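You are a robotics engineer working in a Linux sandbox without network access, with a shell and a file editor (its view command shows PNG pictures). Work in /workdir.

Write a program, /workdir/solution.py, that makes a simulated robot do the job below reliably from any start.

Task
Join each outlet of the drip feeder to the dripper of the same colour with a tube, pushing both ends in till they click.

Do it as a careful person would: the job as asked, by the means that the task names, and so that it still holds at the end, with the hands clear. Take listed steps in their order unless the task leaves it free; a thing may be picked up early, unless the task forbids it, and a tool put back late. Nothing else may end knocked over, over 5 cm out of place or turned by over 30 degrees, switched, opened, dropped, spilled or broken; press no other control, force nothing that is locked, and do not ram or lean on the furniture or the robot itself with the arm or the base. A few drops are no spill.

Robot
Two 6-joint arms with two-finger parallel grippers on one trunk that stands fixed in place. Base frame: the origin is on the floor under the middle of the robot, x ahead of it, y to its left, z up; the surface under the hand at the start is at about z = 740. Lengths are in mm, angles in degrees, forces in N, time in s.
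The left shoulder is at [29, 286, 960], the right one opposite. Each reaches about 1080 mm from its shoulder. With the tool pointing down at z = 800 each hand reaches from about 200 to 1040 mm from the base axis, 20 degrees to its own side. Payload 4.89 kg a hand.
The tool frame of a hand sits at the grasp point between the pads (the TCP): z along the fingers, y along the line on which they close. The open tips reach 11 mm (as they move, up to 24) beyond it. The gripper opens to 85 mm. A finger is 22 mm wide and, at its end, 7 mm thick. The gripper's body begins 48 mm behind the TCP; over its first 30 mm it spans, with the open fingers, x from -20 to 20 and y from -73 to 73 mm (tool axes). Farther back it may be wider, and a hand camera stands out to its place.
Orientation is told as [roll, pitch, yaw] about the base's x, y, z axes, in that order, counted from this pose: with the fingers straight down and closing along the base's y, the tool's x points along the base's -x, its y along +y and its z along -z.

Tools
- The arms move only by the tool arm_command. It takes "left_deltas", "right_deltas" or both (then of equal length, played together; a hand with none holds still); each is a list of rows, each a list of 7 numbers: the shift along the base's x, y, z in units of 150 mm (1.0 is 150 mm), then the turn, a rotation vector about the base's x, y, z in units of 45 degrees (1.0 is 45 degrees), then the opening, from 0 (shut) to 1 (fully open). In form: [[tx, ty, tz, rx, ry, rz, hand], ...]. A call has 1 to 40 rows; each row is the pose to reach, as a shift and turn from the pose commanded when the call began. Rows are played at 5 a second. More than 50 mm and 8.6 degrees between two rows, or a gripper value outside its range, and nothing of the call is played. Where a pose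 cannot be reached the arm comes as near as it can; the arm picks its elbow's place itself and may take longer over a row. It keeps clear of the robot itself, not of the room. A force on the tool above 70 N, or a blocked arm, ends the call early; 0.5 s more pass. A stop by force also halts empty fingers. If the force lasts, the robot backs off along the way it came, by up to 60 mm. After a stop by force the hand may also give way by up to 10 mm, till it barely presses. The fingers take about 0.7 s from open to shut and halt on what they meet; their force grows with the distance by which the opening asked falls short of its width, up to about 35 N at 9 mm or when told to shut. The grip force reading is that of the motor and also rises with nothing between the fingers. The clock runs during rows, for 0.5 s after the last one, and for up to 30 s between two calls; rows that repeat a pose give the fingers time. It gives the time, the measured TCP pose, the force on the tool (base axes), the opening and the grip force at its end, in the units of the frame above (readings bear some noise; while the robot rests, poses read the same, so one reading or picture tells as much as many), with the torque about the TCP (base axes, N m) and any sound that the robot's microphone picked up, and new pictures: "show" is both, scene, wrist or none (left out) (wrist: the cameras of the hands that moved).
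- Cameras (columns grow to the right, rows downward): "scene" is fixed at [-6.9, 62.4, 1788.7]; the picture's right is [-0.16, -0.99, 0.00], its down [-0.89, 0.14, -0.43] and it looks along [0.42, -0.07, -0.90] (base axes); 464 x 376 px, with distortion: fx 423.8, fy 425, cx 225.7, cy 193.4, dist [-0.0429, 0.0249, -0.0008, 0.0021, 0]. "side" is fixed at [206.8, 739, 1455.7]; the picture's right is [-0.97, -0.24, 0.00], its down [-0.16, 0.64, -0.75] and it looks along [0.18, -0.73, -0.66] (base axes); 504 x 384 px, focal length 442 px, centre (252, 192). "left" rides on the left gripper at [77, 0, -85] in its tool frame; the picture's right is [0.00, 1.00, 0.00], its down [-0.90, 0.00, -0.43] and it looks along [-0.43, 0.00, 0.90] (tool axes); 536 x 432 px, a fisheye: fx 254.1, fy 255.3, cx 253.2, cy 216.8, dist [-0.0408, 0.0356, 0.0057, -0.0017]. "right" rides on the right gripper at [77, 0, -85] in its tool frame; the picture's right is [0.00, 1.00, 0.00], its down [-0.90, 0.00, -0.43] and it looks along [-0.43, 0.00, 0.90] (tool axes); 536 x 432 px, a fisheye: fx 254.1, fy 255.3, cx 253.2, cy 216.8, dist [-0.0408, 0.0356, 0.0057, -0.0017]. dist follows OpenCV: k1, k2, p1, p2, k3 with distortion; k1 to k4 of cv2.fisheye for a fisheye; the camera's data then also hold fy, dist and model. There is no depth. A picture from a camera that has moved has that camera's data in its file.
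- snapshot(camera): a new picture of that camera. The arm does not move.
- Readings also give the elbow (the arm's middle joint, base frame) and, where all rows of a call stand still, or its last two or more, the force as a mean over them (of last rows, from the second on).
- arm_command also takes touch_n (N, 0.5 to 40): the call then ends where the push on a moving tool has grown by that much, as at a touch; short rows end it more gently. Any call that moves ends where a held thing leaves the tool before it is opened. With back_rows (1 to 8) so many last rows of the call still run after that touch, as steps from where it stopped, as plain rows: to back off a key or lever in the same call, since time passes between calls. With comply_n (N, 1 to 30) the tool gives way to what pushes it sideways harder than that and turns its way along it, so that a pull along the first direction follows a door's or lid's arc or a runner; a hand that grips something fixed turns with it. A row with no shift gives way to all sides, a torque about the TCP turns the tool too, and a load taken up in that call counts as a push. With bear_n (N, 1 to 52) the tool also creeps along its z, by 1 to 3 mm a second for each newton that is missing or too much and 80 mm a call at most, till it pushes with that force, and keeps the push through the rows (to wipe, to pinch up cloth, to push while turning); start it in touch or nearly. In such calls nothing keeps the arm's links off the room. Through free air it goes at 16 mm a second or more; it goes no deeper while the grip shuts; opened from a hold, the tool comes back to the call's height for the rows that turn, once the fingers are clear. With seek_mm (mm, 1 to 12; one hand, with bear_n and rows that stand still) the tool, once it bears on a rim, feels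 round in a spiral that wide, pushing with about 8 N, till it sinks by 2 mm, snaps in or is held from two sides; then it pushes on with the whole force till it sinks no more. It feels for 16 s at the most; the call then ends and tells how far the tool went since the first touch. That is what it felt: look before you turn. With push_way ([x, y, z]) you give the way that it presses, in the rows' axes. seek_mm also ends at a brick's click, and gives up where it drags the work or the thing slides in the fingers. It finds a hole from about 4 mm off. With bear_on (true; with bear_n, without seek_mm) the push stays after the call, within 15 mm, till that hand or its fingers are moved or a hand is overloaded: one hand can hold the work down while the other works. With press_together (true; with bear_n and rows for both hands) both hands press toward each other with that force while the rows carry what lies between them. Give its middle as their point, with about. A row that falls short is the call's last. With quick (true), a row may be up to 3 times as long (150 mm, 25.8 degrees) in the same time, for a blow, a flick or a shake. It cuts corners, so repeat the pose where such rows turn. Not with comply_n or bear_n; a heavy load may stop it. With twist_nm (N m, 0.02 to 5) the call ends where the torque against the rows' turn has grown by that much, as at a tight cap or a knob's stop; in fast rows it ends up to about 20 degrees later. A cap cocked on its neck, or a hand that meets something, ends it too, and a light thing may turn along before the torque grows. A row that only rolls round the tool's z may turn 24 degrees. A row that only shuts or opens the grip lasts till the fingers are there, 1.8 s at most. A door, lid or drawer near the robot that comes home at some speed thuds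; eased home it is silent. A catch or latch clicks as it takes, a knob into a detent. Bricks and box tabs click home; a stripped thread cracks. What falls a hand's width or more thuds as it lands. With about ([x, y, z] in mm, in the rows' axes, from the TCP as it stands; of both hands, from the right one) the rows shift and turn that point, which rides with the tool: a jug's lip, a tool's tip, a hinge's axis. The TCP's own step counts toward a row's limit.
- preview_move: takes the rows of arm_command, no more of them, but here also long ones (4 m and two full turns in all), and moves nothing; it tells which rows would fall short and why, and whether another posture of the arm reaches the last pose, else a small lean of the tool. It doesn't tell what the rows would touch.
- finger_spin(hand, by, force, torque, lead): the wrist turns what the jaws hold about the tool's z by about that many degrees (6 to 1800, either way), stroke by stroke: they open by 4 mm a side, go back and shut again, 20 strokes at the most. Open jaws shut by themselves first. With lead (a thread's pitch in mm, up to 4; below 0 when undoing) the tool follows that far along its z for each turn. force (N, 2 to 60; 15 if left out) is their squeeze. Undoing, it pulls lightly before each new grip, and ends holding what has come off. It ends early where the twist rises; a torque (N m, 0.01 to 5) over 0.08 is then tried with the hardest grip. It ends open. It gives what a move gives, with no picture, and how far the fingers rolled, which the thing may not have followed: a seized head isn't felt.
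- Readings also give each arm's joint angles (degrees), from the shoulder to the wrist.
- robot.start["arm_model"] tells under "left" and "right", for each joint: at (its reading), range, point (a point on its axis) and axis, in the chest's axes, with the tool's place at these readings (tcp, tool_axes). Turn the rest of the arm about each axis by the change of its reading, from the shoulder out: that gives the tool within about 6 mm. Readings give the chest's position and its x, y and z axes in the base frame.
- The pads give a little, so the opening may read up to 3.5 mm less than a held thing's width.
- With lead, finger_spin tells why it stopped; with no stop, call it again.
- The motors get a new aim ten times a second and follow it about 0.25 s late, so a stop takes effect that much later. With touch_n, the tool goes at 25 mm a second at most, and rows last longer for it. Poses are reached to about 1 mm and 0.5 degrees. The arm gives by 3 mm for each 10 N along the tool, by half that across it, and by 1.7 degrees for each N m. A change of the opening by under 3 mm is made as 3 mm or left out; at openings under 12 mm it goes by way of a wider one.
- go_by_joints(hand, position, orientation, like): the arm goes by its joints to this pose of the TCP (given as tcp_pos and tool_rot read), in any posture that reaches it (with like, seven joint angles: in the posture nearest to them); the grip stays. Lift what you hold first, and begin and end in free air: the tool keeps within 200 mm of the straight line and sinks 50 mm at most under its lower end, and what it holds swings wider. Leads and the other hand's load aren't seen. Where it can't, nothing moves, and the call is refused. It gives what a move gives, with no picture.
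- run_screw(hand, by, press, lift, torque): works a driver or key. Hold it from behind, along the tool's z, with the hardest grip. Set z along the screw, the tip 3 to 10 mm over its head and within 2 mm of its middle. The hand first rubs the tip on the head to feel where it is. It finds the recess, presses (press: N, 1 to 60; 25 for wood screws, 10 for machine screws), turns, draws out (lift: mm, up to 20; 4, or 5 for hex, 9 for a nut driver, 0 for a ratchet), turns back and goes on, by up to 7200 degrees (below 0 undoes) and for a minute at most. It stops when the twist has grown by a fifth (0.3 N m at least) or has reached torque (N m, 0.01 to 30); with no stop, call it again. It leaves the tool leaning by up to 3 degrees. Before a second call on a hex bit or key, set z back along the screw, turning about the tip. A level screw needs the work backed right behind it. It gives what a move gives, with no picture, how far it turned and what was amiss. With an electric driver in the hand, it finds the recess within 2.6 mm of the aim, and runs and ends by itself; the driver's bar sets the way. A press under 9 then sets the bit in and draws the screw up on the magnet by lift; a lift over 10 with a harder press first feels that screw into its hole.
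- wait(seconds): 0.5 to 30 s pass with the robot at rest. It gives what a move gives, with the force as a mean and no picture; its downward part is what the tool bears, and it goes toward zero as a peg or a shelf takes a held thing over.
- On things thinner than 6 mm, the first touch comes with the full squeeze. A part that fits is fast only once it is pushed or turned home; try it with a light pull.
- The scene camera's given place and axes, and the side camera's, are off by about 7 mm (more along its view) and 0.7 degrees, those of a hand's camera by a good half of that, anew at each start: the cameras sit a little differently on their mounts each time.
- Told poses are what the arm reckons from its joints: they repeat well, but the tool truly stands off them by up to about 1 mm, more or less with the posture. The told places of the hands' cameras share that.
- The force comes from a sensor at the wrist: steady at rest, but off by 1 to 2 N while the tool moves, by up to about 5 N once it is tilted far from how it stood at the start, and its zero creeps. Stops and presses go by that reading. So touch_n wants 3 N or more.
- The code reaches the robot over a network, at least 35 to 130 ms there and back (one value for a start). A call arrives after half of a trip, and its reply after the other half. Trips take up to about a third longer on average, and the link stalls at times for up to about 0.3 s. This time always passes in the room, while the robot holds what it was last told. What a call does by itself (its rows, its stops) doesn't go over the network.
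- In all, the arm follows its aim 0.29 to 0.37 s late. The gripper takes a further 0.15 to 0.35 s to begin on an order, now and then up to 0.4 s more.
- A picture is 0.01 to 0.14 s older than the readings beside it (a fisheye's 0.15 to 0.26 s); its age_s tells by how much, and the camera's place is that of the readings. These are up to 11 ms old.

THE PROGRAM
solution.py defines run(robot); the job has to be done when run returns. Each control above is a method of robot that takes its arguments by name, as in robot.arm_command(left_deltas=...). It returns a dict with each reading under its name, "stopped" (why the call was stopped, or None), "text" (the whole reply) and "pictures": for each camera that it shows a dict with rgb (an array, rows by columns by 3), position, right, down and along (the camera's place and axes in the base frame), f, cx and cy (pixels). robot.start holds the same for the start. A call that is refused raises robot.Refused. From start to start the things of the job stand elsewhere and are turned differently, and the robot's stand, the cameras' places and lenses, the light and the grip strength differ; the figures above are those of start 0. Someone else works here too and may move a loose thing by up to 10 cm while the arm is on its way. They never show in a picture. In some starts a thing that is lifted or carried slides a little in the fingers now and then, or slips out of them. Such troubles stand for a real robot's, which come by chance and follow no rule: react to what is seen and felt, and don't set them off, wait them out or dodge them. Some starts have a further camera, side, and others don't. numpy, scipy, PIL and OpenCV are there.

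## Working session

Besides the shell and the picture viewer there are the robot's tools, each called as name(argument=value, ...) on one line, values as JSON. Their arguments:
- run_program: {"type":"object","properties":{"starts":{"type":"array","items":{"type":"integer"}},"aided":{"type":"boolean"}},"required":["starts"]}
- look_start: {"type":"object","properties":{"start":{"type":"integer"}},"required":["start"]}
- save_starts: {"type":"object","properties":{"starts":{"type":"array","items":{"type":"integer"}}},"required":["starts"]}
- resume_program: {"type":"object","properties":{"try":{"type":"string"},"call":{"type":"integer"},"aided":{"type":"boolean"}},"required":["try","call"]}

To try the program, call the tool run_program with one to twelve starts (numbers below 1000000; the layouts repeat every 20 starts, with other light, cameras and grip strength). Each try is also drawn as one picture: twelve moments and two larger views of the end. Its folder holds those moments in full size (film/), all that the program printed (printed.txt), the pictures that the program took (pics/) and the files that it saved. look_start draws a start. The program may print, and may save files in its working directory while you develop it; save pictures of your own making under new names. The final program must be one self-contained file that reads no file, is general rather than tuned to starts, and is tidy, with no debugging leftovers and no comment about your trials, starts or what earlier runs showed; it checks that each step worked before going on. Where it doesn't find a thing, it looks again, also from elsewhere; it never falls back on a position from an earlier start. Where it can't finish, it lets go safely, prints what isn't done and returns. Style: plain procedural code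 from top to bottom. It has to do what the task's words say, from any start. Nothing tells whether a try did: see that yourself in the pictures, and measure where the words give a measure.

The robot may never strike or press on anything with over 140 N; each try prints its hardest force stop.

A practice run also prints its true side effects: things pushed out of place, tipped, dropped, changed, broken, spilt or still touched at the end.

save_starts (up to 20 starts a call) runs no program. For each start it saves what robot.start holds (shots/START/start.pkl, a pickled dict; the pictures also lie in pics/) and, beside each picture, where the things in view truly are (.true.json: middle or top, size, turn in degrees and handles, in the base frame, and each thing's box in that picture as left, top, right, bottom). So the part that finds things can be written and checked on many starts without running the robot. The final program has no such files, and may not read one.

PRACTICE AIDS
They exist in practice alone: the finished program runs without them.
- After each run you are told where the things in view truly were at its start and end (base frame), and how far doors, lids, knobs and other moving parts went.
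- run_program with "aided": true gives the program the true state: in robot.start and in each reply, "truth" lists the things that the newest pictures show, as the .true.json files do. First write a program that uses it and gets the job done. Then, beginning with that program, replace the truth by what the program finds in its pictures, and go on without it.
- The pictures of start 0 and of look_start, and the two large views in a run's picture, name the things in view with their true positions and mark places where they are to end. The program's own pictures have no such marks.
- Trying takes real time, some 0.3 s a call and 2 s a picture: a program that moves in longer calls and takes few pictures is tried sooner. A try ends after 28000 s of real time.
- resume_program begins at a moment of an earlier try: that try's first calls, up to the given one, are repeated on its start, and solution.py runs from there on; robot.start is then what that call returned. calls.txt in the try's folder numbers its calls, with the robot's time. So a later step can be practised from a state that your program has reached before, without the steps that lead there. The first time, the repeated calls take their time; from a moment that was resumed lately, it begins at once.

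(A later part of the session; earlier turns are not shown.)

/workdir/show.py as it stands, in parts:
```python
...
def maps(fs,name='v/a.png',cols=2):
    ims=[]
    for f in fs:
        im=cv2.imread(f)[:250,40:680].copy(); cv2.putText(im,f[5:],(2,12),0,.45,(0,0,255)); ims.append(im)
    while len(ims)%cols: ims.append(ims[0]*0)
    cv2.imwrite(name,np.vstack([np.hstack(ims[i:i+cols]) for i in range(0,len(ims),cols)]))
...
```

```bash
cd /workdir && cat src/f_job.py
```

```text
# ---------------------------------------------------------------- which plugs belong together

def seated_plugs(job):
    places = socket_places(job.feeder, job.drippers)
    ways = {socket: (job.feeder[3], 0) if socket < 6 else (0, -90) for socket in job.filled}
    return [np.r_[places[socket] - 2 * heading(*way), way] for socket, way in ways.items()]


def same_plug(a, b):
    return distance(a[:3], b[:3]) < 8 and abs(wrapped(a[3] - b[3])) < 25


def sort_plugs(job, views):
    """What lies on the mat: unused tubes (two plugs and a path each), and plugs left over."""
    points = job.room[:3] + grid(np.arange(-300, 140, 1.5), np.arange(-540, 540, 1.5), [GRIP_RADIUS])[:, :, 0]
    green, black = mat_maps(views, points, seated_plugs(job))
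    plugs = [plug for plug in spot_plugs(green, black, points)
             if gap_to_boxes(np.r_[plug_point(plug, -GRIP / 2), 0][None], fixture_boxes(job)) > 0]
    found = [follow_tube(black, points, plug, plugs) for plug in plugs]
    fits = np.reshape([fit for row in found for fit, _ in row], (len(plugs), len(plugs)))
    for a, b, _ in job.mat.tubes:
        fits += 0.8 * np.outer([same_plug(a, plug) for plug in plugs], [same_plug(b, plug) for plug in plugs])
    both = (fits + fits.T) / 2 - 9 * np.eye(len(plugs))
    mat = SimpleNamespace(views=views, points=points, black=black, plugs=plugs, tubes=[], sure=1.0)
    singles = set(range(len(plugs)))
    while len(singles) > 1:
        pair = np.unravel_index(both.argmax(), both.shape)
        a, b = max(pair, pair[::-1], key=lambda ends: found[ends[0]][ends[1]][0])
        mat.tubes.append((plugs[a], plugs[b], found[a][b][1]))
        mat.sure = min(mat.sure, both.max())
        both[[a, b]] = both[:, [a, b]] = -9
        singles -= {a, b}
    mat.singles = [plugs[k] for k in singles]
    mat.sure -= abs(12 - len(job.filled) - len(plugs))
    show_map(job, green, mat)
    return mat


def look_over(job):
    """Find what lies on the mat, looking from elsewhere too if a plug is missing or a tube is unclear."""
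    go_rest(job, *HANDS)
    mats = []
    for x, y, tilt in ((0, 0, 0), (-40, -70, 12), (70, -60, -18), (0, 70, 5)):
        if mats:
            move(job, {hand: [rest_pose(job, hand) + [x, SIDE[hand] * y, 0, 0, tilt, 0]] for hand in HANDS})
        mats.append(sort_plugs(job, [look(job, hand) for hand in HANDS]))
        note("over", len(mats[-1].tubes), "tubes sure %.2f" % mats[-1].sure, [local(job, plug) for plug in mats[-1].singles])
        if mats[-1].sure > 0.75:
            break
    scene(job)
    job.mat = max(mats, key=lambda mat: mat.sure)
    go_rest(job, *HANDS)


# ---------------------------------------------------------------- picking up a plug

FINGER_HEEL, FINGER_TOE = np.array([[11.0, 0, 24], [-11.0, 0, 24]])


def shoulder_in_hand(lean):
    """Where a plug's shoulder sits in the tool when it is taken off the mat with this lean."""
    return FINGER_HEEL + heading(180, lean) * (GRIP * np.cos(np.radians(lean)) + 3.3) + heading(180, lean - 90) * 5.7


def plug_box(plug, back, radius):
    if abs(plug[4]) > 60:
        return np.r_[plug[:3], 0], [-radius, -radius, 0], [radius, radius, back]
    return plug[:4], [-back, -radius, -radius], [0, radius, radius]


def plug_boxes(job, but=None):
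    """Boxes round the plugs; a loose one may be brushed."""
    return ([plug_box(plug, 45, GRIP_RADIUS) for plug in seated_plugs(job)]
            + [plug_box(plug, GRIP, 2.5) for plug in job.mat.plugs if plug is not but])


def grasp_pose(job, plug, lean, roll, yaw):
    pose = pose_with(shoulder_in_hand(lean), plug[:3], [yaw + wrapped(plug[3] - yaw), lean + plug[4], roll])
    return shifted(pose, Z * max(0, job.room[2] + 0.8 - balls_at(pose)[~BULK, 2].min()))


def way_down(job, hand, pose):
    """Down in front of a grasp and in toward the feeder, which sweeps hanging tubes aside."""
    sweep = np.clip(to_frame(job.room, pose[:3])[0] + 200, 0, 60)
    outside = shifted(pose, -sweep * heading(job.room[3]))
    return [risen(job, job.pose[hand]), shifted(outside, 190 * Z), shifted(outside, 85 * Z),
            shifted(outside, 22 * Z), shifted(pose, 22 * Z), pose]


def make_way(job, hand, place):
    """Take the other hand aside if this one is to work on its half of the mat."""
    if SIDE[hand] * to_frame(job.room, place)[1] < -70:
        move(job, {OTHER[hand]: [shifted(rest_pose(job, OTHER[hand]), [0, -SIDE[hand] * 170, 80])]})


def plan_grasp(job, hand, plug, leans):
    """The first lean, roll and yaw with which there is room to take a plug."""
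    make_way(job, hand, plug[:3])
    boxes = plug_boxes(job, plug)
    for roll, lean in product((0, 5, -5, 10, -10, 16, -16), leans):
        if gap_to_boxes(balls_at(grasp_pose(job, plug, lean, roll, 0)), fixture_boxes(job) + boxes) > 2.5:
            for yaw in sorted(wrapped(plug[3]) + np.array([-360, 0, 360]), key=abs)[:2]:
                if room_for(job, hand, way_down(job, hand, grasp_pose(job, plug, lean, roll, yaw)), boxes) > 2:
                    return lean, roll, yaw
    return None


def find_again(job, plug, view):
    """Place a plug in space from a near view and the view in which it was spotted."""
    middle = plug_point(plug, -GRIP / 2)
    first = min(job.mat.views, key=lambda one: distance(one.place, middle) + 1000 * ~in_sight(one, middle))
    shifts = np.arange(0, 120, 3)[:, None] * unit(first.place - middle)
    body = [plug_point(plug, -back) for back in range(3, 20, 4)]
    shares = sample(view, plug_share(view), shifts[:, None] + body).mean(1)
    plug = plug + np.r_[shifts[(shares > 0.6 * shares.max()).argmax()], 0, 0]
    for _ in range(2):
        plug, match = fit_plug([first, view], plug, [6, 6, 6, 15, 15])
    note("  fit", local(job, plug), "match %.2f" % match)
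    if match < 0.45:
        raise RuntimeError("a plug was no longer where it had been seen")
    return plug


def holds_plug(job, hand):
    return 10.5 < job.reply[hand + "_width"] < 15


def pick(job, hand, plug, stance):
    """Take a plug by its grip and lift it; job.held is the plug in tool axes."""
    note("pick", local(job, plug), hand, *stance)
    job.mat.plugs = [other for other in job.mat.plugs if other is not plug]
    job.grip[hand] = OPEN
    move(job, {hand: way_down(job, hand, grasp_pose(job, plug, *stance))[:3]})
    far = look(job, hand)
    guess = find_again(job, plug, far)
    move(job, {hand: way_down(job, hand, grasp_pose(job, guess, *stance))[3:5]}, 20)
    views = [far, look(job, hand)]
    plug, match = fit_plug(views, guess, [6, 6, 6, 15, 15])
    note("  near", local(job, plug), "match %.2f" % match)
    if match < 0.7:
        views = views[1:]
        plug, match = fit_plug(views, plug, [6, 6, 0.3, 15, 1])
        note("  near only", local(job, plug), "match %.2f" % match)
    if match < 0.55:
        raise RuntimeError("a plug was not between the fingers")
    if abs(plug[4]) < 11 and plug[2] < job.room[2] + GRIP_RADIUS + 4:
        plug, match = fit_plug(views, np.r_[plug[:4], 0], [6, 6, 1, 15, 0.02])
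        note("  near flat", local(job, plug), "match %.2f" % match)
    pose = grasp_pose(job, plug, *stance)
    move(job, {hand: [shifted(pose, 16 * Z), pose]}, 9)
    note("  down", job.pose[hand] - pose, force_on(job, hand))
    set_grip(job, hand, SHUT)
    shoulder = (plug[:3] - job.pose[hand][:3]) @ tool_axes(job.pose[hand])
    job.held = np.r_[shoulder * [1, 0, 1], 180, job.pose[hand][4] - plug[4]]
    note("  grip", job.reply[hand + "_width"], "held", job.held, "y %.1f" % shoulder[1])
    if not holds_plug(job, hand):
        raise RuntimeError("the fingers missed a plug")
    job.carrier, job.trail = hand, [shifted(pose, 3 * Z)]
    carry(job, [shifted(pose, 25 * Z)])


def carry(job, stops):
    job.trail += steps(job.pose[job.carrier], stops, 30)
    move(job, {job.carrier: stops}, 30)
    if not holds_plug(job, job.carrier):
        raise RuntimeError("a plug slipped out")


def see_held(job, view):
    """Follow the held plug where it has slid in the fingers; gives how far it shows to their left."""
    pose = job.pose[job.carrier]
    in_tool = turn(Z, 180) @ turn(Y, -job.held[4])
    axes, shoulder = tool_axes(pose) @ in_tool, pose[:3] + tool_axes(pose) @ job.held[:3]
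    own = SimpleNamespace(lens=view.lens, rgb=view.rgb, place=(view.place - shoulder) @ axes, axes=view.axes @ axes)
    upright = pose[4] < job.held[4] - 45
    plug, match = fit_plug([own], np.zeros(5), [0.02, 3, 3, 0.05, 3], held_share if upright else plug_share)
    note("  in hand", plug, "tip %.1f match %.2f" % (plug_point(plug, BARB)[2], match))
    if match < 0.55 or abs(plug[4]) > 17:
        raise RuntimeError("a plug sat badly in the fingers")
    plug -= upright * np.array([0, 0, 1.2, 0, 3.5])
    if abs(plug_point(plug, BARB)[2]) > 3.5:
        job.held = job.held + np.r_[plug[2] * in_tool[:, 2], 0, plug[4]]
    return -plug[1]


def holding(job, place, yaw, pitch, along=BARB):
    """The pose that brings the held plug's tip, or another point along it, to a place."""
    return pose_with(plug_point(job.held, along), place, [yaw, job.held[4] + pitch, 0])


def backed_off(pose):
    return shifted(pose, -35 * tool_axes(pose)[:, 2])


def let_go(job, hand):
    job.carrier = None
    set_grip(job, hand, OPEN)
    move(job, {hand: [backed_off(job.pose[hand])]}, 20)


def drag(job, spots, frame, goal):
    """Take a tube at the first of these spots with room, and move it as from one frame to another."""
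    spin, boxes = wrapped(goal[3] - frame[3]), plug_boxes(job)
    for x, y, angle in spots:
        start = np.array([x, y, job.room[2] + 24])
        end = to_base(np.r_[goal[:2], frame[2], goal[3]], to_frame(frame, start))
        hand = "left" if to_frame(job.room, (start + end) / 2)[1] > 0 else "right"
        yaw = wrapped(2 * np.degrees(angle) + spin) / 2 - spin / 2
        start, end = np.r_[start, yaw, 0, 0], np.r_[end, yaw + spin, 0, 0]
        over = [shifted(start, 25 * Z), shifted(end, 25 * Z), shifted(end, 2 * Z)]
        if gap_to_boxes(balls_at(start), fixture_boxes(job) + boxes) > 5:
            make_way(job, hand, min(start, end, key=lambda pose: SIDE[hand] * pose[1])[:3])
            if room_for(job, hand, way_down(job, hand, start) + over[:2], boxes) > 2:
                break
    else:
        raise RuntimeError("there was no room to take a tube")
    note("drag", hand, to_frame(job.room, start[:3]), to_frame(job.room, end[:3]), "yaw %.0f spin %.0f" % (yaw, spin))
    job.grip[hand] = OPEN
    move(job, {hand: way_down(job, hand, start)[:-1]})
    move(job, {hand: [start]}, 9)
    set_grip(job, hand, SHUT)
    note("  grip", job.reply[hand + "_width"], force_on(job, hand))
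    if not 1.2 < job.reply[hand + "_width"] < 7:
        raise RuntimeError("the fingers missed a tube")
    move(job, {hand: over}, 25)
    let_go(job, hand)


# ---------------------------------------------------------------- pushing a plug home

STANDOFF = 6
ON_RIM, ASKEW = 2.0, 4.5  # a barb stops before these depths when it misses the hole or enters it askew
PROBES = 2.5 * np.array([(0, 0), (1, 0), (-1, 0), (0, 1), (0, -1), (2, 0), (-2, 0),
                         (1, 1), (1, -1), (-1, 1), (-1, -1), (3, 0), (-3, 0)])


def feel_in(job, start, way, ways_across):
    """Push the held plug on from a pose till it clicks, misses, jams or slides; gives how deep it got."""
    hand = job.carrier
    carry(job, [start])
    free, grip = force_on(job, hand), job.reply[hand + "_gripper_force"]
    for stride in (9, 2, 3, 3, 3, 2, 2, 2):
        felt = ways_across @ (force_on(job, hand) - free)
        press_to(job, hand, job.aim[hand] + stride * way + 0.25 * felt @ ways_across, 3)
        depth, load = (job.pose[hand] - start)[:3] @ way - STANDOFF, (free - force_on(job, hand)) @ way
        note("  push 0 0 depth %.1f load %.1f" % (depth, load), ways_across @ (force_on(job, hand) - free), job.clicked)
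        if job.clicked or load > (7 if depth < ON_RIM else 13 if depth < ASKEW else 0.65 * grip if depth < 10.5 else 15):
            break
    return depth


def regrip(job, pose):
    set_grip(job, job.carrier, OPEN)
    move(job, {job.carrier: [pose]}, 10)
    set_grip(job, job.carrier, SHUT)


def push_from_behind(job, socket, yaw, pitch):
    """Drive a half-seated plug home with the fingers shut behind its grip, rocking it if it sits askew."""
    hand, way, up = job.carrier, heading(yaw, pitch), heading(yaw, pitch + 90)
    here = job.pose[hand]
    tip = here[:3] + tool_axes(here) @ plug_point(job.held, BARB)
    behind = tip + ((socket - tip) @ way - GRIP - COLLAR) * way - 3 * up
    for extra in (0, 3):
        regrip(job, pose_with(FINGER_TOE, behind - extra * way, here[3:]))
        note("  behind", job.reply[hand + "_width"], force_on(job, hand))
        if not holds_plug(job, hand):
            break
    start, free = job.pose[hand][:3], force_on(job, hand)
    for rock in (0, 0, 0, 0, 2, 2, 2, -4, -2, -2, -2, -2, -2):
        felt = force_on(job, hand) - free
        if job.clicked or (job.pose[hand][:3] - start) @ way > 10:
            break
        if felt @ up * np.sign(rock) > -6:
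            press_to(job, hand, job.aim[hand] + rock * up + min(3.5, (27 + felt @ way) / 3) * way, 3)
            note("  push 9", rock, "depth %.1f load %.1f" % ((job.pose[hand][:3] - start) @ way, (free - force_on(job, hand)) @ way), (force_on(job, hand) - free) @ np.c_[up], job.clicked)


def push_home(job, socket, yaw, pitch):
    """Push the held plug into a socket till it clicks, feeling round for the hole and the angle if need be."""
    way, ways_across = heading(yaw, pitch), np.array([heading(yaw, pitch + 90), heading(yaw + 90)])
    job.clicked, depth = False, 0
    for probe, lean in product(PROBES, (0, -8, 8)):
        if lean and depth < ON_RIM:
            continue
        note("  probe", probe, lean)
        start = holding(job, socket - STANDOFF * way + probe @ ways_across, yaw, pitch + lean)
        depth = feel_in(job, start, way, ways_across)
        if depth > ASKEW and not job.clicked:
            push_from_behind(job, socket, yaw, pitch)
        if job.clicked:
            return
        if depth > ASKEW:
            regrip(job, shifted(start, (STANDOFF + 7) * way))
        press_to(job, job.carrier, start[:3], 3)
        if depth > ASKEW:
            break
    raise RuntimeError("a plug did not go into its socket")


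def aim_at_socket(job, place, yaw, along, radii):
    """Where a socket shows beside the held plug."""
    view, aside = look(job, job.carrier), heading(yaw + 90)
    drift = see_held(job, view)
    seen, clarity = find_socket(view, place, aside, along, radii, 9)
    note("  socket", (seen - place) @ turn(Z, yaw), "clarity %.2f drift %.1f" % (clarity, drift))
    if clarity < 0.04 or distance(seen, place) > 7:
        raise LookupError("a socket was not where it had been seen")
    return seen - drift * aside


def hold_feeder(job, hand, y):
    """Press down on the feeder's top, as nearly in line with an outlet as there is room for."""
    s = SIDE[hand]
    for aside, x, tilt, roll in ((20, 75, -15, 15), (40, 75, -15, 20), (60, 70, -10, 25),
                                 (90, 65, 0, 30), (120, 55, 5, 35), (160, 50, 10, 40)):
        place = np.array([x, np.clip(y + s * aside, -42, 105), FEEDER_SIZE[2] + 5])
        pose = in_frame(job.feeder, pose_with(24 * Z, place, [0, tilt, -s * roll]))
        way = [shifted(pose, 80 * Z), shifted(pose, 10 * Z)]
        if room_for(job, hand, way) > 3 and joints_for(job, hand, shifted(pose, -12 * Z), job.joints[hand]) is not None:
            break
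    else:
        raise RuntimeError("there was no room to hold the feeder")
    job.grip[hand] = SHUT
    move(job, {hand: way})
    free, axis = force_on(job, hand), tool_axes(pose)[:, 2]
    press_to(job, hand, pose[:3] - 12 * Z, touch_n=6)
    for _ in range(4):
        missing = 45 - (force_on(job, hand) - free)[2]
        if missing < 7:
            note("  hold", force_on(job, hand) - free, place, tilt, roll)
            return
        press_to(job, hand, job.aim[hand] - 0.18 * missing * (axis * axis[2] + Z), 6)
    raise RuntimeError("the feeder's top was not felt")


def plug_into_outlet(job, number):
    """Bring the held plug down in front of an outlet, over any tubes there, and push it home.

    From far to the left it goes high and wide, so that the tube hangs and does not shove its other end.
    """
    hand, yaw, pose = job.carrier, job.feeder[3], job.pose[job.carrier]
    outlet = to_base(job.feeder, OUTLETS[number])
    frame = np.r_[outlet, yaw]
    x, y, _ = to_frame(frame, pose[:3])
    ahead = holding(job, outlet - 15 * heading(yaw), yaw, 0)
    for height, back in product((50, 90, 130), (55, 90)):
        way = [np.r_[pose[:2], outlet[2] + height + 18, pose[3:]]]
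        if y > 170:
            way += [holding(job, to_base(frame, [min(x, -130), y - 20, 140]), (yaw + 2 * pose[3]) / 3, 0),
                    holding(job, to_base(frame, [-170, 50, 120]), (4 * yaw + pose[3]) / 5, 0)]
        way += [holding(job, to_base(frame, [-back, 0, height]), 0.3 * yaw + 0.7 * way[-1][3], 0, -GRIP),
                shifted(ahead, (height - 10) * Z), ahead]
        if room_for(job, hand, way, plug_boxes(job)) > 2:
            break
    else:
        raise RuntimeError("there was no room to carry a plug to its outlet")
    note("outlet", number, height, back)
    carry(job, way)
    outlet = aim_at_socket(job, outlet, yaw, Z, OUTLET_RADII)
    hold_feeder(job, OTHER[hand], OUTLETS[number][1])
    push_home(job, outlet, yaw, 0)
    job.filled.add(number)
    let_go(job, hand)
    press_to(job, OTHER[hand], job.aim[OTHER[hand]] + 60 * Z, 20)


TUBE_REACH = 375


def plug_into_dripper(job, number):
    """Carry the held plug round and over the other tubes as far as its own allows, and push it home from above."""
    hand, pose, dripper = job.carrier, job.pose[job.carrier], job.drippers[number]
    anchor = to_base(job.feeder, OUTLETS[job.outlet_for[number]] - 30 * X)
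    rope = np.sqrt(max(TUBE_REACH ** 2 - distance(anchor[:2], dripper[:2]) ** 2, 0))
    height = np.clip(anchor[2] + rope - BARB - GRIP - COLLAR - dripper[2], 35, 110)
    crowded = any(6 + other in job.filled for other in range(6) if other // 3 == number // 3)
    x, y, _ = to_frame(job.room, pose[:3] + tool_axes(pose) @ job.held[:3])
    lifted = to_base(job.room, [min(x, -190) if crowded else x, y, DRIPPER_HEIGHT + height - 20])
    wide, front = (dripper + height * Z - out * heading(job.room[3]) for out in (240 if crowded else 130, 110))
    lifted, wide, front = (anchor + (place - anchor) * min(1, (TUBE_REACH - 30) / distance(place, anchor))
                           for place in (lifted, wide, front))
    boxes, plans, untwisted = plug_boxes(job), [], job.room[3] + (55 if hand == "left" else 170)
    for yaw in np.arange(-45, 181, 7.5):
        end = holding(job, dripper - 10 * Z, yaw, -90)
        if gap_to_boxes(balls_at(end), fixture_boxes(job) + boxes) > 3:
            way = [holding(job, lifted, pose[3], -25, 0), holding(job, wide, (pose[3] + yaw) / 2, -50),
                   holding(job, front, yaw, -70), holding(job, dripper + height * Z, yaw, -90),
                   holding(job, dripper + 35 * Z, yaw, -90)]
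            room = room_for(job, hand, way + [end, backed_off(end), risen(job, backed_off(end))], boxes)
            plans.append((min(room, 8) - abs(yaw - untwisted) / 40, room, way, yaw))
    _, room, way, yaw = max(plans, key=lambda plan: plan[0], default=(0, 0, [], 0))
    note("dripper", number, "yaw", yaw, "room %.0f height %.0f" % (room, height))
    if room < 2:
        raise RuntimeError("there was no room to carry a plug to its dripper")
    carry(job, way)
    push_home(job, aim_at_socket(job, dripper, yaw, heading(yaw), DRIPPER_RADII), yaw, -90)
    job.filled.add(6 + number)
    let_go(job, hand)


# ---------------------------------------------------------------- the job

def start_tube(job, number):
    """Plug the nearest unused tube into an outlet.

    A folded tube springs open as it slides. One that has far to go along the mat's edge is first
    dragged by its outer leg, so that it opens away from the edge.
    """
    frame = np.r_[to_base(job.feeder, OUTLETS[number]), job.room[3]]
    tubes = [tube for tube in job.mat.tubes if tube[2] is not None]
    if not tubes:
        raise RuntimeError("no unused tube was seen")
    a, b, path = min(tubes, key=lambda tube: min(distance(plug[:3], frame[:3]) for plug in tube[:2]))
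    outer, inner = sorted((a, b), key=lambda plug: to_frame(frame, plug[:3])[0])
    x, y, _ = to_frame(frame, inner[:3])
    if job.dragged or y > -190 - 1.35 * x:
        job.dragged = False
        for plug in (inner, outer):
            hand = "left" if to_frame(job.room, plug[:3])[1] > -50 else "right"
            stance = plan_grasp(job, hand, plug, (15, 25, 8))
            if stance is not None:
                pick(job, hand, plug, stance)
                return plug_into_outlet(job, number)
    behind = plug_point(outer, -GRIP - COLLAR - 20)[:2]
    drag(job, sorted(path, key=lambda spot: distance(spot[:2], behind))[:20], outer[:4], in_frame(frame, np.array([-165, 15, 0, 90])))
    job.dragged = True


def finish_tube(job, number):
    """Plug the free end of the tube that hangs from an outlet into its dripper, or first drag it clear."""
    if not job.mat.singles:
        raise RuntimeError("the free end of a tube was not seen")
    plug, hand = job.mat.singles[0], HANDS[number // 3]
    stance = plan_grasp(job, hand, plug, (32, 36, 28)) if to_frame(job.room, plug[:3])[0] > -235 else None
    if stance is None:
        path = next(islice(tube_paths(job.mat.black, job.mat.points, plug), 30, None))[0][0]
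        spots = [spot for spot in path[3::2] if to_frame(job.room, spot)[0] > -210]
        drag(job, spots, plug[:4], in_frame(job.feeder, np.array([-130, OUTLETS[job.outlet_for[number]][1] + 20, 0, 90])))
    else:
        pick(job, hand, plug, stance)
        plug_into_dripper(job, number)


def clear_hands(job):
    """Lay a held plug back where it was taken, open both hands and take them to rest."""
    if job.carrier:
        idle = OTHER[job.carrier]
        move(job, {idle: [risen(job, job.pose[idle]), rest_pose(job, idle)]})
        if holds_plug(job, job.carrier):
            reached = distance(np.array(job.trail)[:, :3], job.pose[job.carrier][:3]).argmin()
            move(job, {job.carrier: job.trail[reached::-1]}, 35)
        let_go(job, job.carrier)
    for hand in HANDS:
        set_grip(job, hand, OPEN)
    go_rest(job, *HANDS)


def fill(job, socket):
    """Get a plug into a socket, starting afresh whenever something goes wrong."""
    for _ in range(TRIES):
        try:
            look_over(job)
            if socket < 6:
                start_tube(job, socket)
            else:
                finish_tube(job, socket - 6)
        except (RuntimeError, LookupError, job.robot.Refused) as trouble:
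            print(f"Trying again: {trouble}")
            dev_trouble()
            clear_hands(job)
        checkpoint(job)
        if socket in job.filled:
            return
    raise RuntimeError("a step failed every time")
```

```bash
cd /workdir && cat x3.py && cat show.py && cat ed.py && ls runs && nproc && cat lint.py | head -30
```

```text
# offline walk through the whole job on every layout, with nominal tubes
from dev import *
import dev,time,sys
F=true_frames()
log=[]
dev.note=lambda *a: log.append(' '.join(str(np.round(x).astype(int).tolist()) if isinstance(x,np.ndarray) else str(x) for x in a))
def mv(job,ways,*a,**k):
    for h,s in ways.items():
        if not teleport(job,h,s): raise RuntimeError('unreachable '+h)
        job.aim[h]=job.pose[h][:3]
dev.move=mv
def sg(job,h,o): job.reply[h+'_width']=4.5 if job.tubegrip else 12.9
dev.set_grip=sg
dev.aim_at_socket=lambda job,place,*a: place
def ph(job,socket,yaw,pitch): mv(job,{job.carrier:[holding(job,socket+12*heading(yaw,pitch),yaw,pitch)]})
dev.push_home=ph
def pt(job,hand,place,*a,**k):
    if not k: 
        if place[2]<job.aim[hand][2]: return
        return mv(job,{hand:[np.r_[place,job.pose[hand][3:]]]})
    job.f=50
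dev.press_to=pt
def fo(job,hand):
    f=job.f; job.f=0; return np.array([0,0,f])
dev.force_on=fo
def pk(job,hand,plug,stance):
    dev.note('pick',to_frame(job.room,plug[:3]),hand,*np.round(stance))
    job.mat.plugs=[o for o in job.mat.plugs if o is not plug]
    pose=grasp_pose(job,plug,*stance); mv(job,{hand:way_down(job,hand,pose)})
    sg(job,hand,0); job.held=np.r_[(plug[:3]-pose[:3])@tool_axes(pose),180,stance[0]]; job.carrier=hand; job.trail=[]
    dev.carry(job,[shifted(pose,25*Z)])
dev.pick=pk
def tube(f,x,y):
    P=lambda x,y: np.r_[to_base(f,[x,y,6.5]),f[3]+90,0]
    pts=[(x+22,y-28-6*k,-90) for k in range(30)]+[(x+22*np.cos(a),y-206-22*np.sin(a),-90-np.degrees(a)) for a in np.linspace(0,np.pi,12)]+[(x-22,y-206+6*k,90) for k in range(30)]
    return (P(x+22,y),P(x-22,y),np.array([np.r_[to_base(f,[a,b,0])[:2],np.radians(c+f[3])] for a,b,c in pts]))
def walk(i):
    job=fake_job(i,F); f=F[i]; job.f=0; job.outlet_for=np.array([4,5,3,1,0,2])
    tubes=[tube(f,x,y) for x in (-80,-168) for y in (385,100,-186)]
    def setmat(singles=()):
        job.mat=SimpleNamespace(tubes=list(tubes),singles=list(singles),plugs=[p for t in tubes for p in t[:2]]+list(singles)); go_rest(job,*HANDS)
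    second={2:(-103,78),0:(-198,168),4:(-148,-45),3:(-166,60),1:(-110,380),5:(-160,320)}
    for n,k in zip((2,0,4,3,1,5),(1,3,1,2,0,0)):
        o=job.outlet_for[n]; job.tubegrip=n==3; setmat()
        if job.tubegrip:
            start_tube(job,o); job.tubegrip=False
            tubes[k]=tube(f,-130,-55); setmat()
        start_tube(job,o); del tubes[k]
        setmat([np.r_[to_base(f,[*second[n],6.5]),f[3]+90,0]])
        finish_tube(job,n)
    go_rest(job,*HANDS)
if __name__=='__main__':
  for i in map(int,sys.argv[1:]):
    log.clear(); t=time.time()
    try: walk(i); ok='ok'
    except RuntimeError as e: ok='FAIL '+str(e)
    print(i,ok,'%.0fs'%(time.time()-t),' | '.join(l for l in log if len(sys.argv)<3 or l.startswith(('dripper','drag')) or l is log[-1]).replace('dripper ','d').replace(' height ','/').replace(' room ','/').replace(' yaw ',' '))
import sys,re,cv2,glob,numpy as np
# compact log
def compact(run,t0=0):
    out=[];push=[]
    for l in open(f'runs/{run}/printed.txt'):
        l=l.rstrip()
        if l.startswith('....') or ' survey ' in l or 'drippers [[' in l: continue
        m=re.match(r'\s*(\d+) +(.*)',l)
        if m and int(m[1])<t0: continue
        b=m[2] if m else l
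        p=re.match(r'push (\S+) (\S+) depth (\S+) load (\S+) .* (True|False)',b)
        if p:
            key=f'({float(p[1]):g},{float(p[2]):g})'
            if not push or push[-1][0]!=key: push.append([key])
            push[-1].append(f'{p[3]}/{float(p[4]):.0f}'+('!' if p[5]=='True' else '')); continue
        if push: out.append('     push '+' '.join(' '.join(x) for x in push)); push=[]
        b=re.sub(r'\s+',' ',b).replace('[ ','[').replace('-0. ','0 ').replace('. ',' ').replace(', ',' ')
        if m and (re.match(r'(fit|near|down|grip|in hand|socket|hold|checkpoint|behind|probe)',b)) and out: out[-1]+=' | '+b
        else: out.append((m[1]+' ' if m else '')+b)
    return out
def maps(fs,name='v/a.png',cols=2):
    ims=[]
    for f in fs:
        im=cv2.imread(f)[:250,40:680].copy(); cv2.putText(im,f[5:],(2,12),0,.45,(0,0,255)); ims.append(im)
    while len(ims)%cols: ims.append(ims[0]*0)
    cv2.imwrite(name,np.vstack([np.hstack(ims[i:i+cols]) for i in range(0,len(ims),cols)]))
if __name__=='__main__':
    print('\n'.join(compact(sys.argv[1],int(sys.argv[2]) if len(sys.argv)>2 else 0)))
import re
def sub(path, a, b, n=1):
    path='/workdir/src/'+path if not path.startswith('/') else path
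    s=open(path).read(); assert a in s,(path,a); open(path,'w').write(s.replace(a,b) if n==0 else s.replace(a,b,n))
def setdef(path, name, text):
    """replace a top-level def"""
    path='/workdir/src/'+path
    s=open(path).read()
    m=re.search(r'^def %s\(.*?(?=^\S|\Z)'%name, s, re.S|re.M); 
    m=re.search(r'^def %s\([^\n]*\n(?:[ \t][^\n]*\n|\n)*'%name, s, re.M); assert m,name
    open(path,'w').write(s[:m.start()]+(text.strip('\n')+'\n\n\n' if text.strip() else '')+s[m.end():])
002_start0
003_start0
004_start0
004_start20
005_start0
006_start0
006_start7
007_start0
008_start0
008_start2
009_start0
009_start2
010_start0
011_start0
012_start2
013_start1
013_start11
013_start12
013_start14
013_start3
013_start4
013_start5
013_start6
013_start8
013_start9
014_start0
014_start2
015_start0
015_start2
016_start22
016_start23
017_start0
018_start0
019_start0
020_start0
021_start0
022_start0
2
import ast,builtins,sys,symtable
src=open(sys.argv[1] if len(sys.argv)>1 else 'solution.py').read()
top=symtable.symtable(src,'s','exec')
defined={s.get_name() for s in top.get_symbols() if s.is_assigned() or s.is_imported() or s.is_namespace()}|set(dir(builtins))
used=set()
def walk(t):
    for s in t.get_symbols():
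        if s.is_referenced() and (s.is_global() or t is top):
            used.add(s.get_name())
            if s.get_name() not in defined: print('undefined',s.get_name(),'in',t.get_name())
    for c in t.get_children(): walk(c)
walk(top)
print('unused:',sorted(defined-used-set(dir(builtins))))
tree=ast.parse(src)
for f in ast.walk(tree):
    if isinstance(f,ast.FunctionDef):
        names=[n for n in ast.walk(f) if isinstance(n,ast.Name)]
        st={n.id for n in names if isinstance(n.ctx,ast.Store)}|{a.arg for a in f.args.args}; ld={n.id for n in names if isinstance(n.ctx,ast.Load)}
        if st-ld-{'_'}: print('unused local',f.name,st-ld-{'_'})
```

resume_program(try="017_start0", call=308)

```text
start 0: the program ran to its end; ended at 676 s after 158 calls; force stops 0; side effects: none; picture: runs/023_start0/film.png
truly, at the start (base frame, mm): drip tube middle [371.0, 228.0, 752.0]; tube end middle [346.0, 352.0, 755.0], turned 42.0 degrees; tube end middle [390.0, 353.0, 755.0], turned 33.0 degrees; drip tube middle [377.0, -57.0, 752.0]; tube end middle [352.0, 67.0, 755.0], turned 42.0 degrees; tube end middle [396.0, 68.0, 755.0], turned 33.0 degrees; drip tube middle [384.0, -342.0, 752.0]; tube end middle [359.0, -218.0, 755.0], turned 42.0 degrees; tube end middle [403.0, -217.0, 755.0], turned 33.0 degrees; drip tube middle [459.0, 230.0, 752.0]; tube end middle [434.0, 354.0, 755.0], turned 42.0 degrees; tube end middle [478.0, 355.0, 755.0], turned 33.0 degrees; drip tube middle [465.0, -55.0, 752.0]; tube end middle [440.0, 69.0, 755.0], turned 42.0 degrees; tube end middle [484.0, 70.0, 755.0], turned 33.0 degrees; drip tube middle [472.0, -340.0, 752.0]
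truly, at the end (base frame, mm): drip tube middle [351.0, -52.0, 719.0]; tube end middle [286.0, -30.0, 541.0], turned -80.0 degrees; tube end middle [537.0, -39.0, 791.0], turned -122.0 degrees; drip tube middle [463.0, 131.0, 835.0]; tube end middle [570.0, 186.0, 840.0], turned -102.0 degrees; tube end middle [535.0, 41.0, 791.0], turned 102.0 degrees; drip tube middle [576.0, -152.0, 833.0]; tube end middle [580.0, -224.0, 839.0], turned -3.0 degrees; tube end middle [538.0, -79.0, 791.0], turned 143.0 degrees; drip tube middle [463.0, 182.0, 850.0]; tube end middle [568.0, 266.0, 839.0], turned -140.0 degrees; tube end middle [535.0, 81.0, 791.0], turned 109.0 degrees; drip tube middle [508.0, 178.0, 826.0]; tube end middle [567.0, 346.0, 839.0], turned -107.0 degrees; tube end middle [536.0, 2.0, 791.0], turned 84.0 degrees; drip tube middle [538.0, -260.0, 804.0]
 []
  665 over 0 tubes sure 0.00 []
  670 over 0 tubes sure 0.00 []
  674 over 0 tubes sure 0.00 []
Trying again: the free end of a tube was not seen
 "solution.py", line 1212, in fill
    dev_trouble()
    ~~~~~~~~~~~^^
  File "solution.py", line 1254, in dev_trouble
    if DEV.troubles > MAX_TROUBLES: raise SystemError("too many troubles")
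                                    ^^^^^^^^^^^^^^^^^^^^^^^^^^^^^^^^^^^^^^
SystemError: too many troubles

................................................................................................................................................................................................................................................................................................................................................................................................................................................................................................................................................................................................................................................................................................................................................................................................................................................................................................................................................................................................................................................................................................................................................................................................................................................................................................................................................................................................................................................................................................................................................................................................................................................................................................................................................................................................................................................................................................................................................................................................................................................................................
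  676 filled [0, 1, 2, 3, 4, 5, 6, 7, 8, 9, 10]
```

```bash
cd /workdir && python show.py 023_start0 && ls runs/023_start0 runs/023_start0/pics && python -c "
import show,glob
show.maps(sorted(glob.glob('runs/023_start0/map_*.png'))[:4])"
```

```text
462 restored /workdir/runs/017_start0/state_308.pkl
471 over 2 tubes sure 1.00 []
471 pick [-57.3 384.7 6.5 88.5 0.0] left 15 0 90.0 | fit [-57.7 382.4 10.4 86.6 -8.7] match 0.86 | near [-56.5 385.7 6.9 89.0 -3.3] match 0.92 | near flat [-56.5 386.0 7.2 89.2 -0.0] match 0.92 | down [-0.3 0.7 0.8 -0.1 0 0 ] [-1.2 -0.4 1 ] | grip 12.9 held [-13.3 0 25.4 180 15 ] y -0.3
486 outlet 5 50 55 | in hand [0 -0.7 3.3 0 8.2] tip 5.0 match 0.84 | socket [0 0.7 0.5] clarity 0.42 drift 0.7 | hold [-4 -9.6 40.4] [75 80 125.] -15 15 | probe [0 0.] 0
     push (0,0) 2.2/3 2.3/7 2.4/16 | probe [0 0.] -8
     push (0,0) 1.9/4 2.0/8 | probe [2.5 0 ] 0
     push (0,0) 2.4/3 2.6/7 3.2/15 | probe [2.5 0 ] -8
     push (0,0) 2.1/3 2.5/9 2.7/18 | probe [2.5 0 ] 8
     push (0,0) 2.9/2 3.2/8 3.4/14 | probe [-2.5 0 ] 0
     push (0,0) 3.2/1 4.1/4 5.8/7 8.1/12 8.6/19 9.0/21 10.1/26 | behind 7.0 [1.4 -1.2 -0.7]
     push (9,0) 0.4/9 2.0/15 5.6/14! | checkpoint call 374
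563 over 1 tubes sure 1.00 [[-110.4 324.6 6.5 58.5 0.0]]
563 pick [-110.4 324.6 6.5 58.5 0.0] left 32 0 60.0 | fit [-110.0 324.4 6.4 56.8 -9.5] match 0.84 | near [-108.7 326.7 5.3 57.8 -8.8] match 0.83 | near flat [-107.5 328.5 5.4 58.2 -0.0] match 0.78 | down [-0.2 0.1 0.3 -0.2 0.2 0 ] [-1.1 -2.1 0.6] | grip 12.9 held [-9.8 0 31.9 180 32.2] y -0.1
577 dripper 1 yaw 30.0 room 14 height 110 | in hand [0 -1.1 0 0 3.2] tip 0.6 match 0.86 | socket [1.6 0.3 0 ] clarity 0.94 drift 1.1 | probe [0 0.] 0
     push (0,0) 2.5/1 4.8/0 6.6/4 9.5/5 10.0/13 10.8/19 | behind 7.4 [-2.8 -0.8 7.7]
     push (9,0) 0.8/7 2.5/15 5.9/14! | checkpoint call 409
613 over 1 tubes sure 1.00 []
613 pick [-145.8 385.5 6.5 88.5 0.0] left 15 0 90.0 | fit [-145.6 384.9 8.8 87.5 -3.4] match 0.89 | near [-145.1 386.8 6.5 88.4 -2.3] match 0.92 | near flat [-145.1 387.0 6.7 88.5 -0.0] match 0.92 | down [0 -0.3 0.6 0.1 -0.1 0.1] [-1.1 0.1 1.9] | grip 12.9 held [-14.3 0 25.4 180 14.9] y -0.1
627 outlet 2 50 55 | in hand [0 -0.7 0.4 0 1.2] tip 0.6 match 0.85 | socket [0 1.1 1 ] clarity 0.22 drift 0.7 | hold [-5.4 -8.3 42.8] [75 -40 125.] -15 15 | probe [0 0.] 0
     push (0,0) 2.0/-1 3.3/-1 5.4/3 8.3/4 9.6/9 10.5/12 14.1/8! | checkpoint call 444
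661 over 0 tubes sure 0.00 []
665 over 0 tubes sure 0.00 []
670 over 0 tubes sure 0.00 []
674 over 0 tubes sure 0.00 []
Trying again: the free end of a tube was not seen
 "solution.py" line 1212 in fill
 dev_trouble()
 ~~~~~~~~~~~^^
 File "solution.py" line 1254 in dev_trouble
 if DEV.troubles > MAX_TROUBLES: raise SystemError("too many troubles")
 ^^^^^^^^^^^^^^^^^^^^^^^^^^^^^^^^^^^^^^
SystemError: too many troubles

676 filled [0 1 2 3 4 5 6 7 8 9 10]
runs/023_start0:
calls.txt
film
film.png
map_0471.png
map_0562.png
map_0612.png
map_0661.png
map_0665.png
map_0669.png
map_0673.png
pics
printed.txt
solution.py
state_374.pkl
state_409.pkl
state_444.pkl

runs/023_start0/pics:
356_left.json
356_left.png
358_right.json
358_right.png
359_scene.json
359_scene.png
362_left.json
362_left.png
365_left.json
365_left.png
371_left.json
371_left.png
424_left.json
424_left.png
426_right.json
426_right.png
427_scene.json
427_scene.png
430_left.json
430_left.png
433_left.json
433_left.png
439_left.json
439_left.png
460_left.json
460_left.png
462_right.json
462_right.png
463_scene.json
463_scene.png
466_left.json
466_left.png
469_left.json
469_left.png
476_left.json
476_left.png
496_left.json
496_left.png
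498_right.json
498_right.png
501_left.json
501_left.png
503_right.json
503_right.png
506_left.json
506_left.png
508_right.json
508_right.png
511_left.json
511_left.png
513_right.json
513_right.png
514_scene.json
514_scene.png
```

View /workdir/runs/023_start0/film.png

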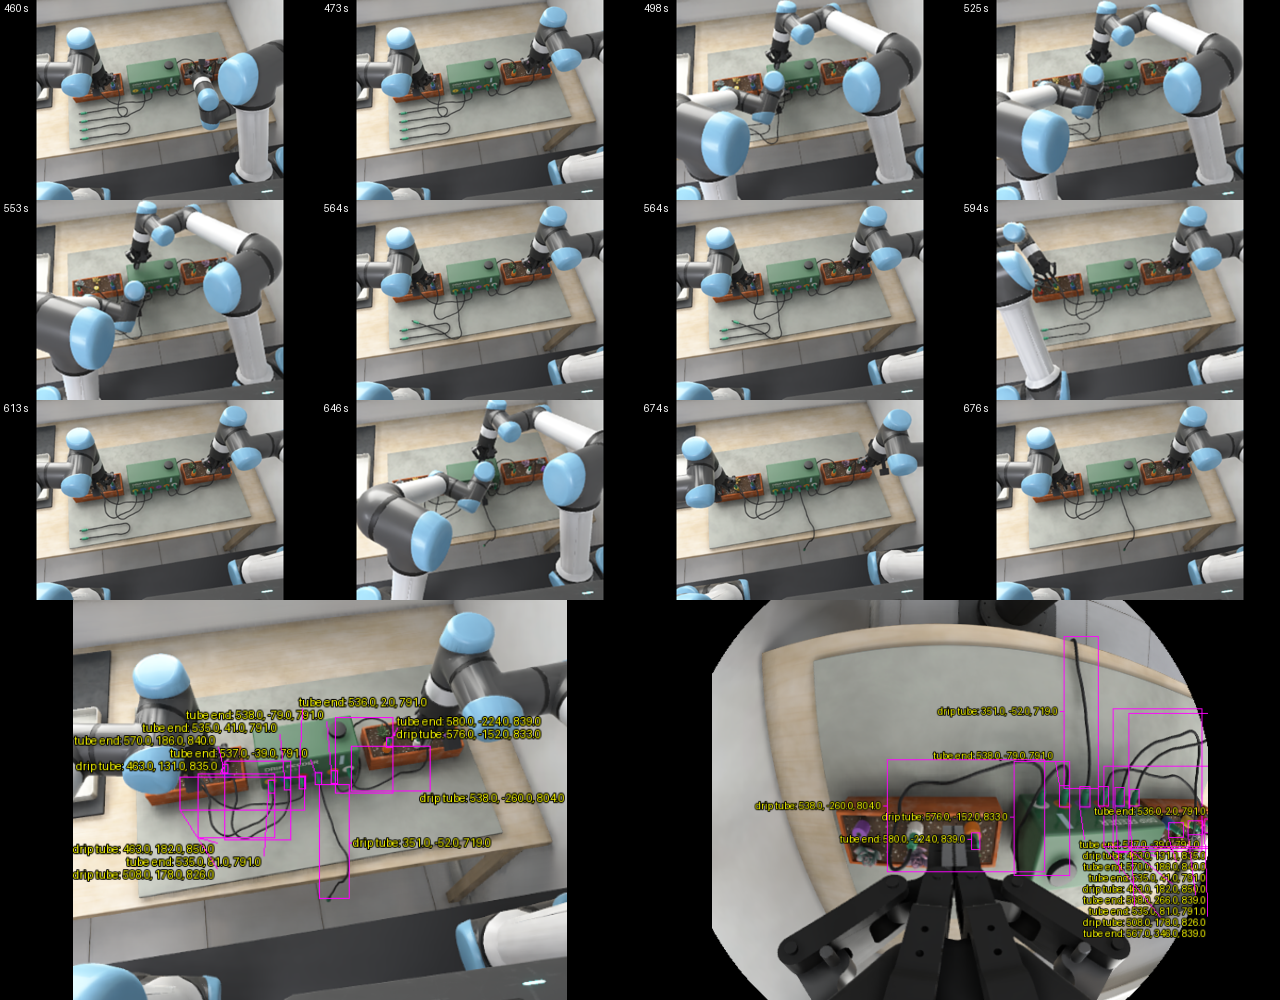

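```bash
cd /workdir && head -3 runs/023_start0/calls.txt | cut -c1-150; tail -25 runs/023_start0/calls.txt | cut -c1-120; cat dev.py | head -60; ls runs/023_start0/film
```

```text
1 1.4 s wait
2 1.6 s snapshot
3 2.7 s wait
442 653.5 s arm_command
443 654.8 s arm_command
444 656.3 s arm_command
445 658.9 s arm_command
446 660.0 s wait
447 660.0 s snapshot
448 661.1 s wait
449 661.2 s snapshot
450 662.8 s arm_command
451 663.9 s wait
452 664.0 s snapshot
453 665.0 s wait
454 665.1 s snapshot
455 667.2 s arm_command
456 668.3 s wait
457 668.4 s snapshot
458 669.5 s wait
459 669.6 s snapshot
460 671.7 s arm_command
461 672.8 s wait
462 672.8 s snapshot
463 673.9 s wait
464 674.0 s snapshot
465 674.4 s snapshot
466 675.8 s arm_command
import glob, json, pickle, sys
import numpy as np, cv2
exec(''.join(open(f).read() for f in sorted(glob.glob('/workdir/src/[a-y]_*.py'))))
def pic(f):
    c=json.load(open(f[:-4]+'.json')); c['rgb']=cv2.imread(f)[:,:,::-1].copy(); return c
def start(i): return pickle.load(open(f'/workdir/shots/{i}/start.pkl','rb'))
def true_frames():
    import kin
    return [np.r_[o,y] for o,y in kin.frames()]
def save(name,ims,cols=1,sc=1):
    ims=[np.clip(i,0,255).astype(np.uint8) for i in ims]
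    ims=[i if i.ndim==3 else np.dstack([i]*3) for i in ims]
    h=max(i.shape[0] for i in ims); w=max(i.shape[1] for i in ims)
    ims=[np.pad(i,((0,h-i.shape[0]+2),(0,w-i.shape[1]+2),(0,0))) for i in ims]
    while len(ims)%cols: ims.append(ims[0]*0)
    im=np.vstack([np.hstack(ims[i:i+cols]) for i in range(0,len(ims),cols)])
    cv2.imwrite(name,cv2.resize(im[:,:,::-1],None,fx=sc,fy=sc,interpolation=cv2.INTER_CUBIC if sc>=1 else cv2.INTER_AREA))
def fake_job(i,F=None):
    F=F or true_frames()
    job=new_job(SimpleNamespace(start=start(i))); job.feeder=job.room=F[i]
    job.drippers=to_base(F[i],[[30,s*y,80.5] for s in (1,-1) for y in (207,287,367)])
    v=make_view(job.reply['pictures']['right'],'right',np.zeros(6),np.ones(3))
    job.wall=find_wall(make_view(v.lens,'right',np.zeros(6),white_gains(v,grid(np.arange(300,700,8.),np.arange(-400,400,8.),[740])[:,:,0])),F[i])
    if i==10: job.wall=F[i][1]-570
    return job
def teleport(job,hand,stops):
    for p in steps(job.pose[hand],stops,60,12):
        q=joints_for(job,hand,p,job.joints[hand])
        if q is None: return False
        job.joints[hand]=q; job.pose[hand]=p
    return True
00_460s.png
01_473s.png
02_498s.png
03_525s.png
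04_553s.png
05_564s.png
06_564s.png
07_594s.png
08_613s.png
09_646s.png
10_674s.png
11_676s.png
```

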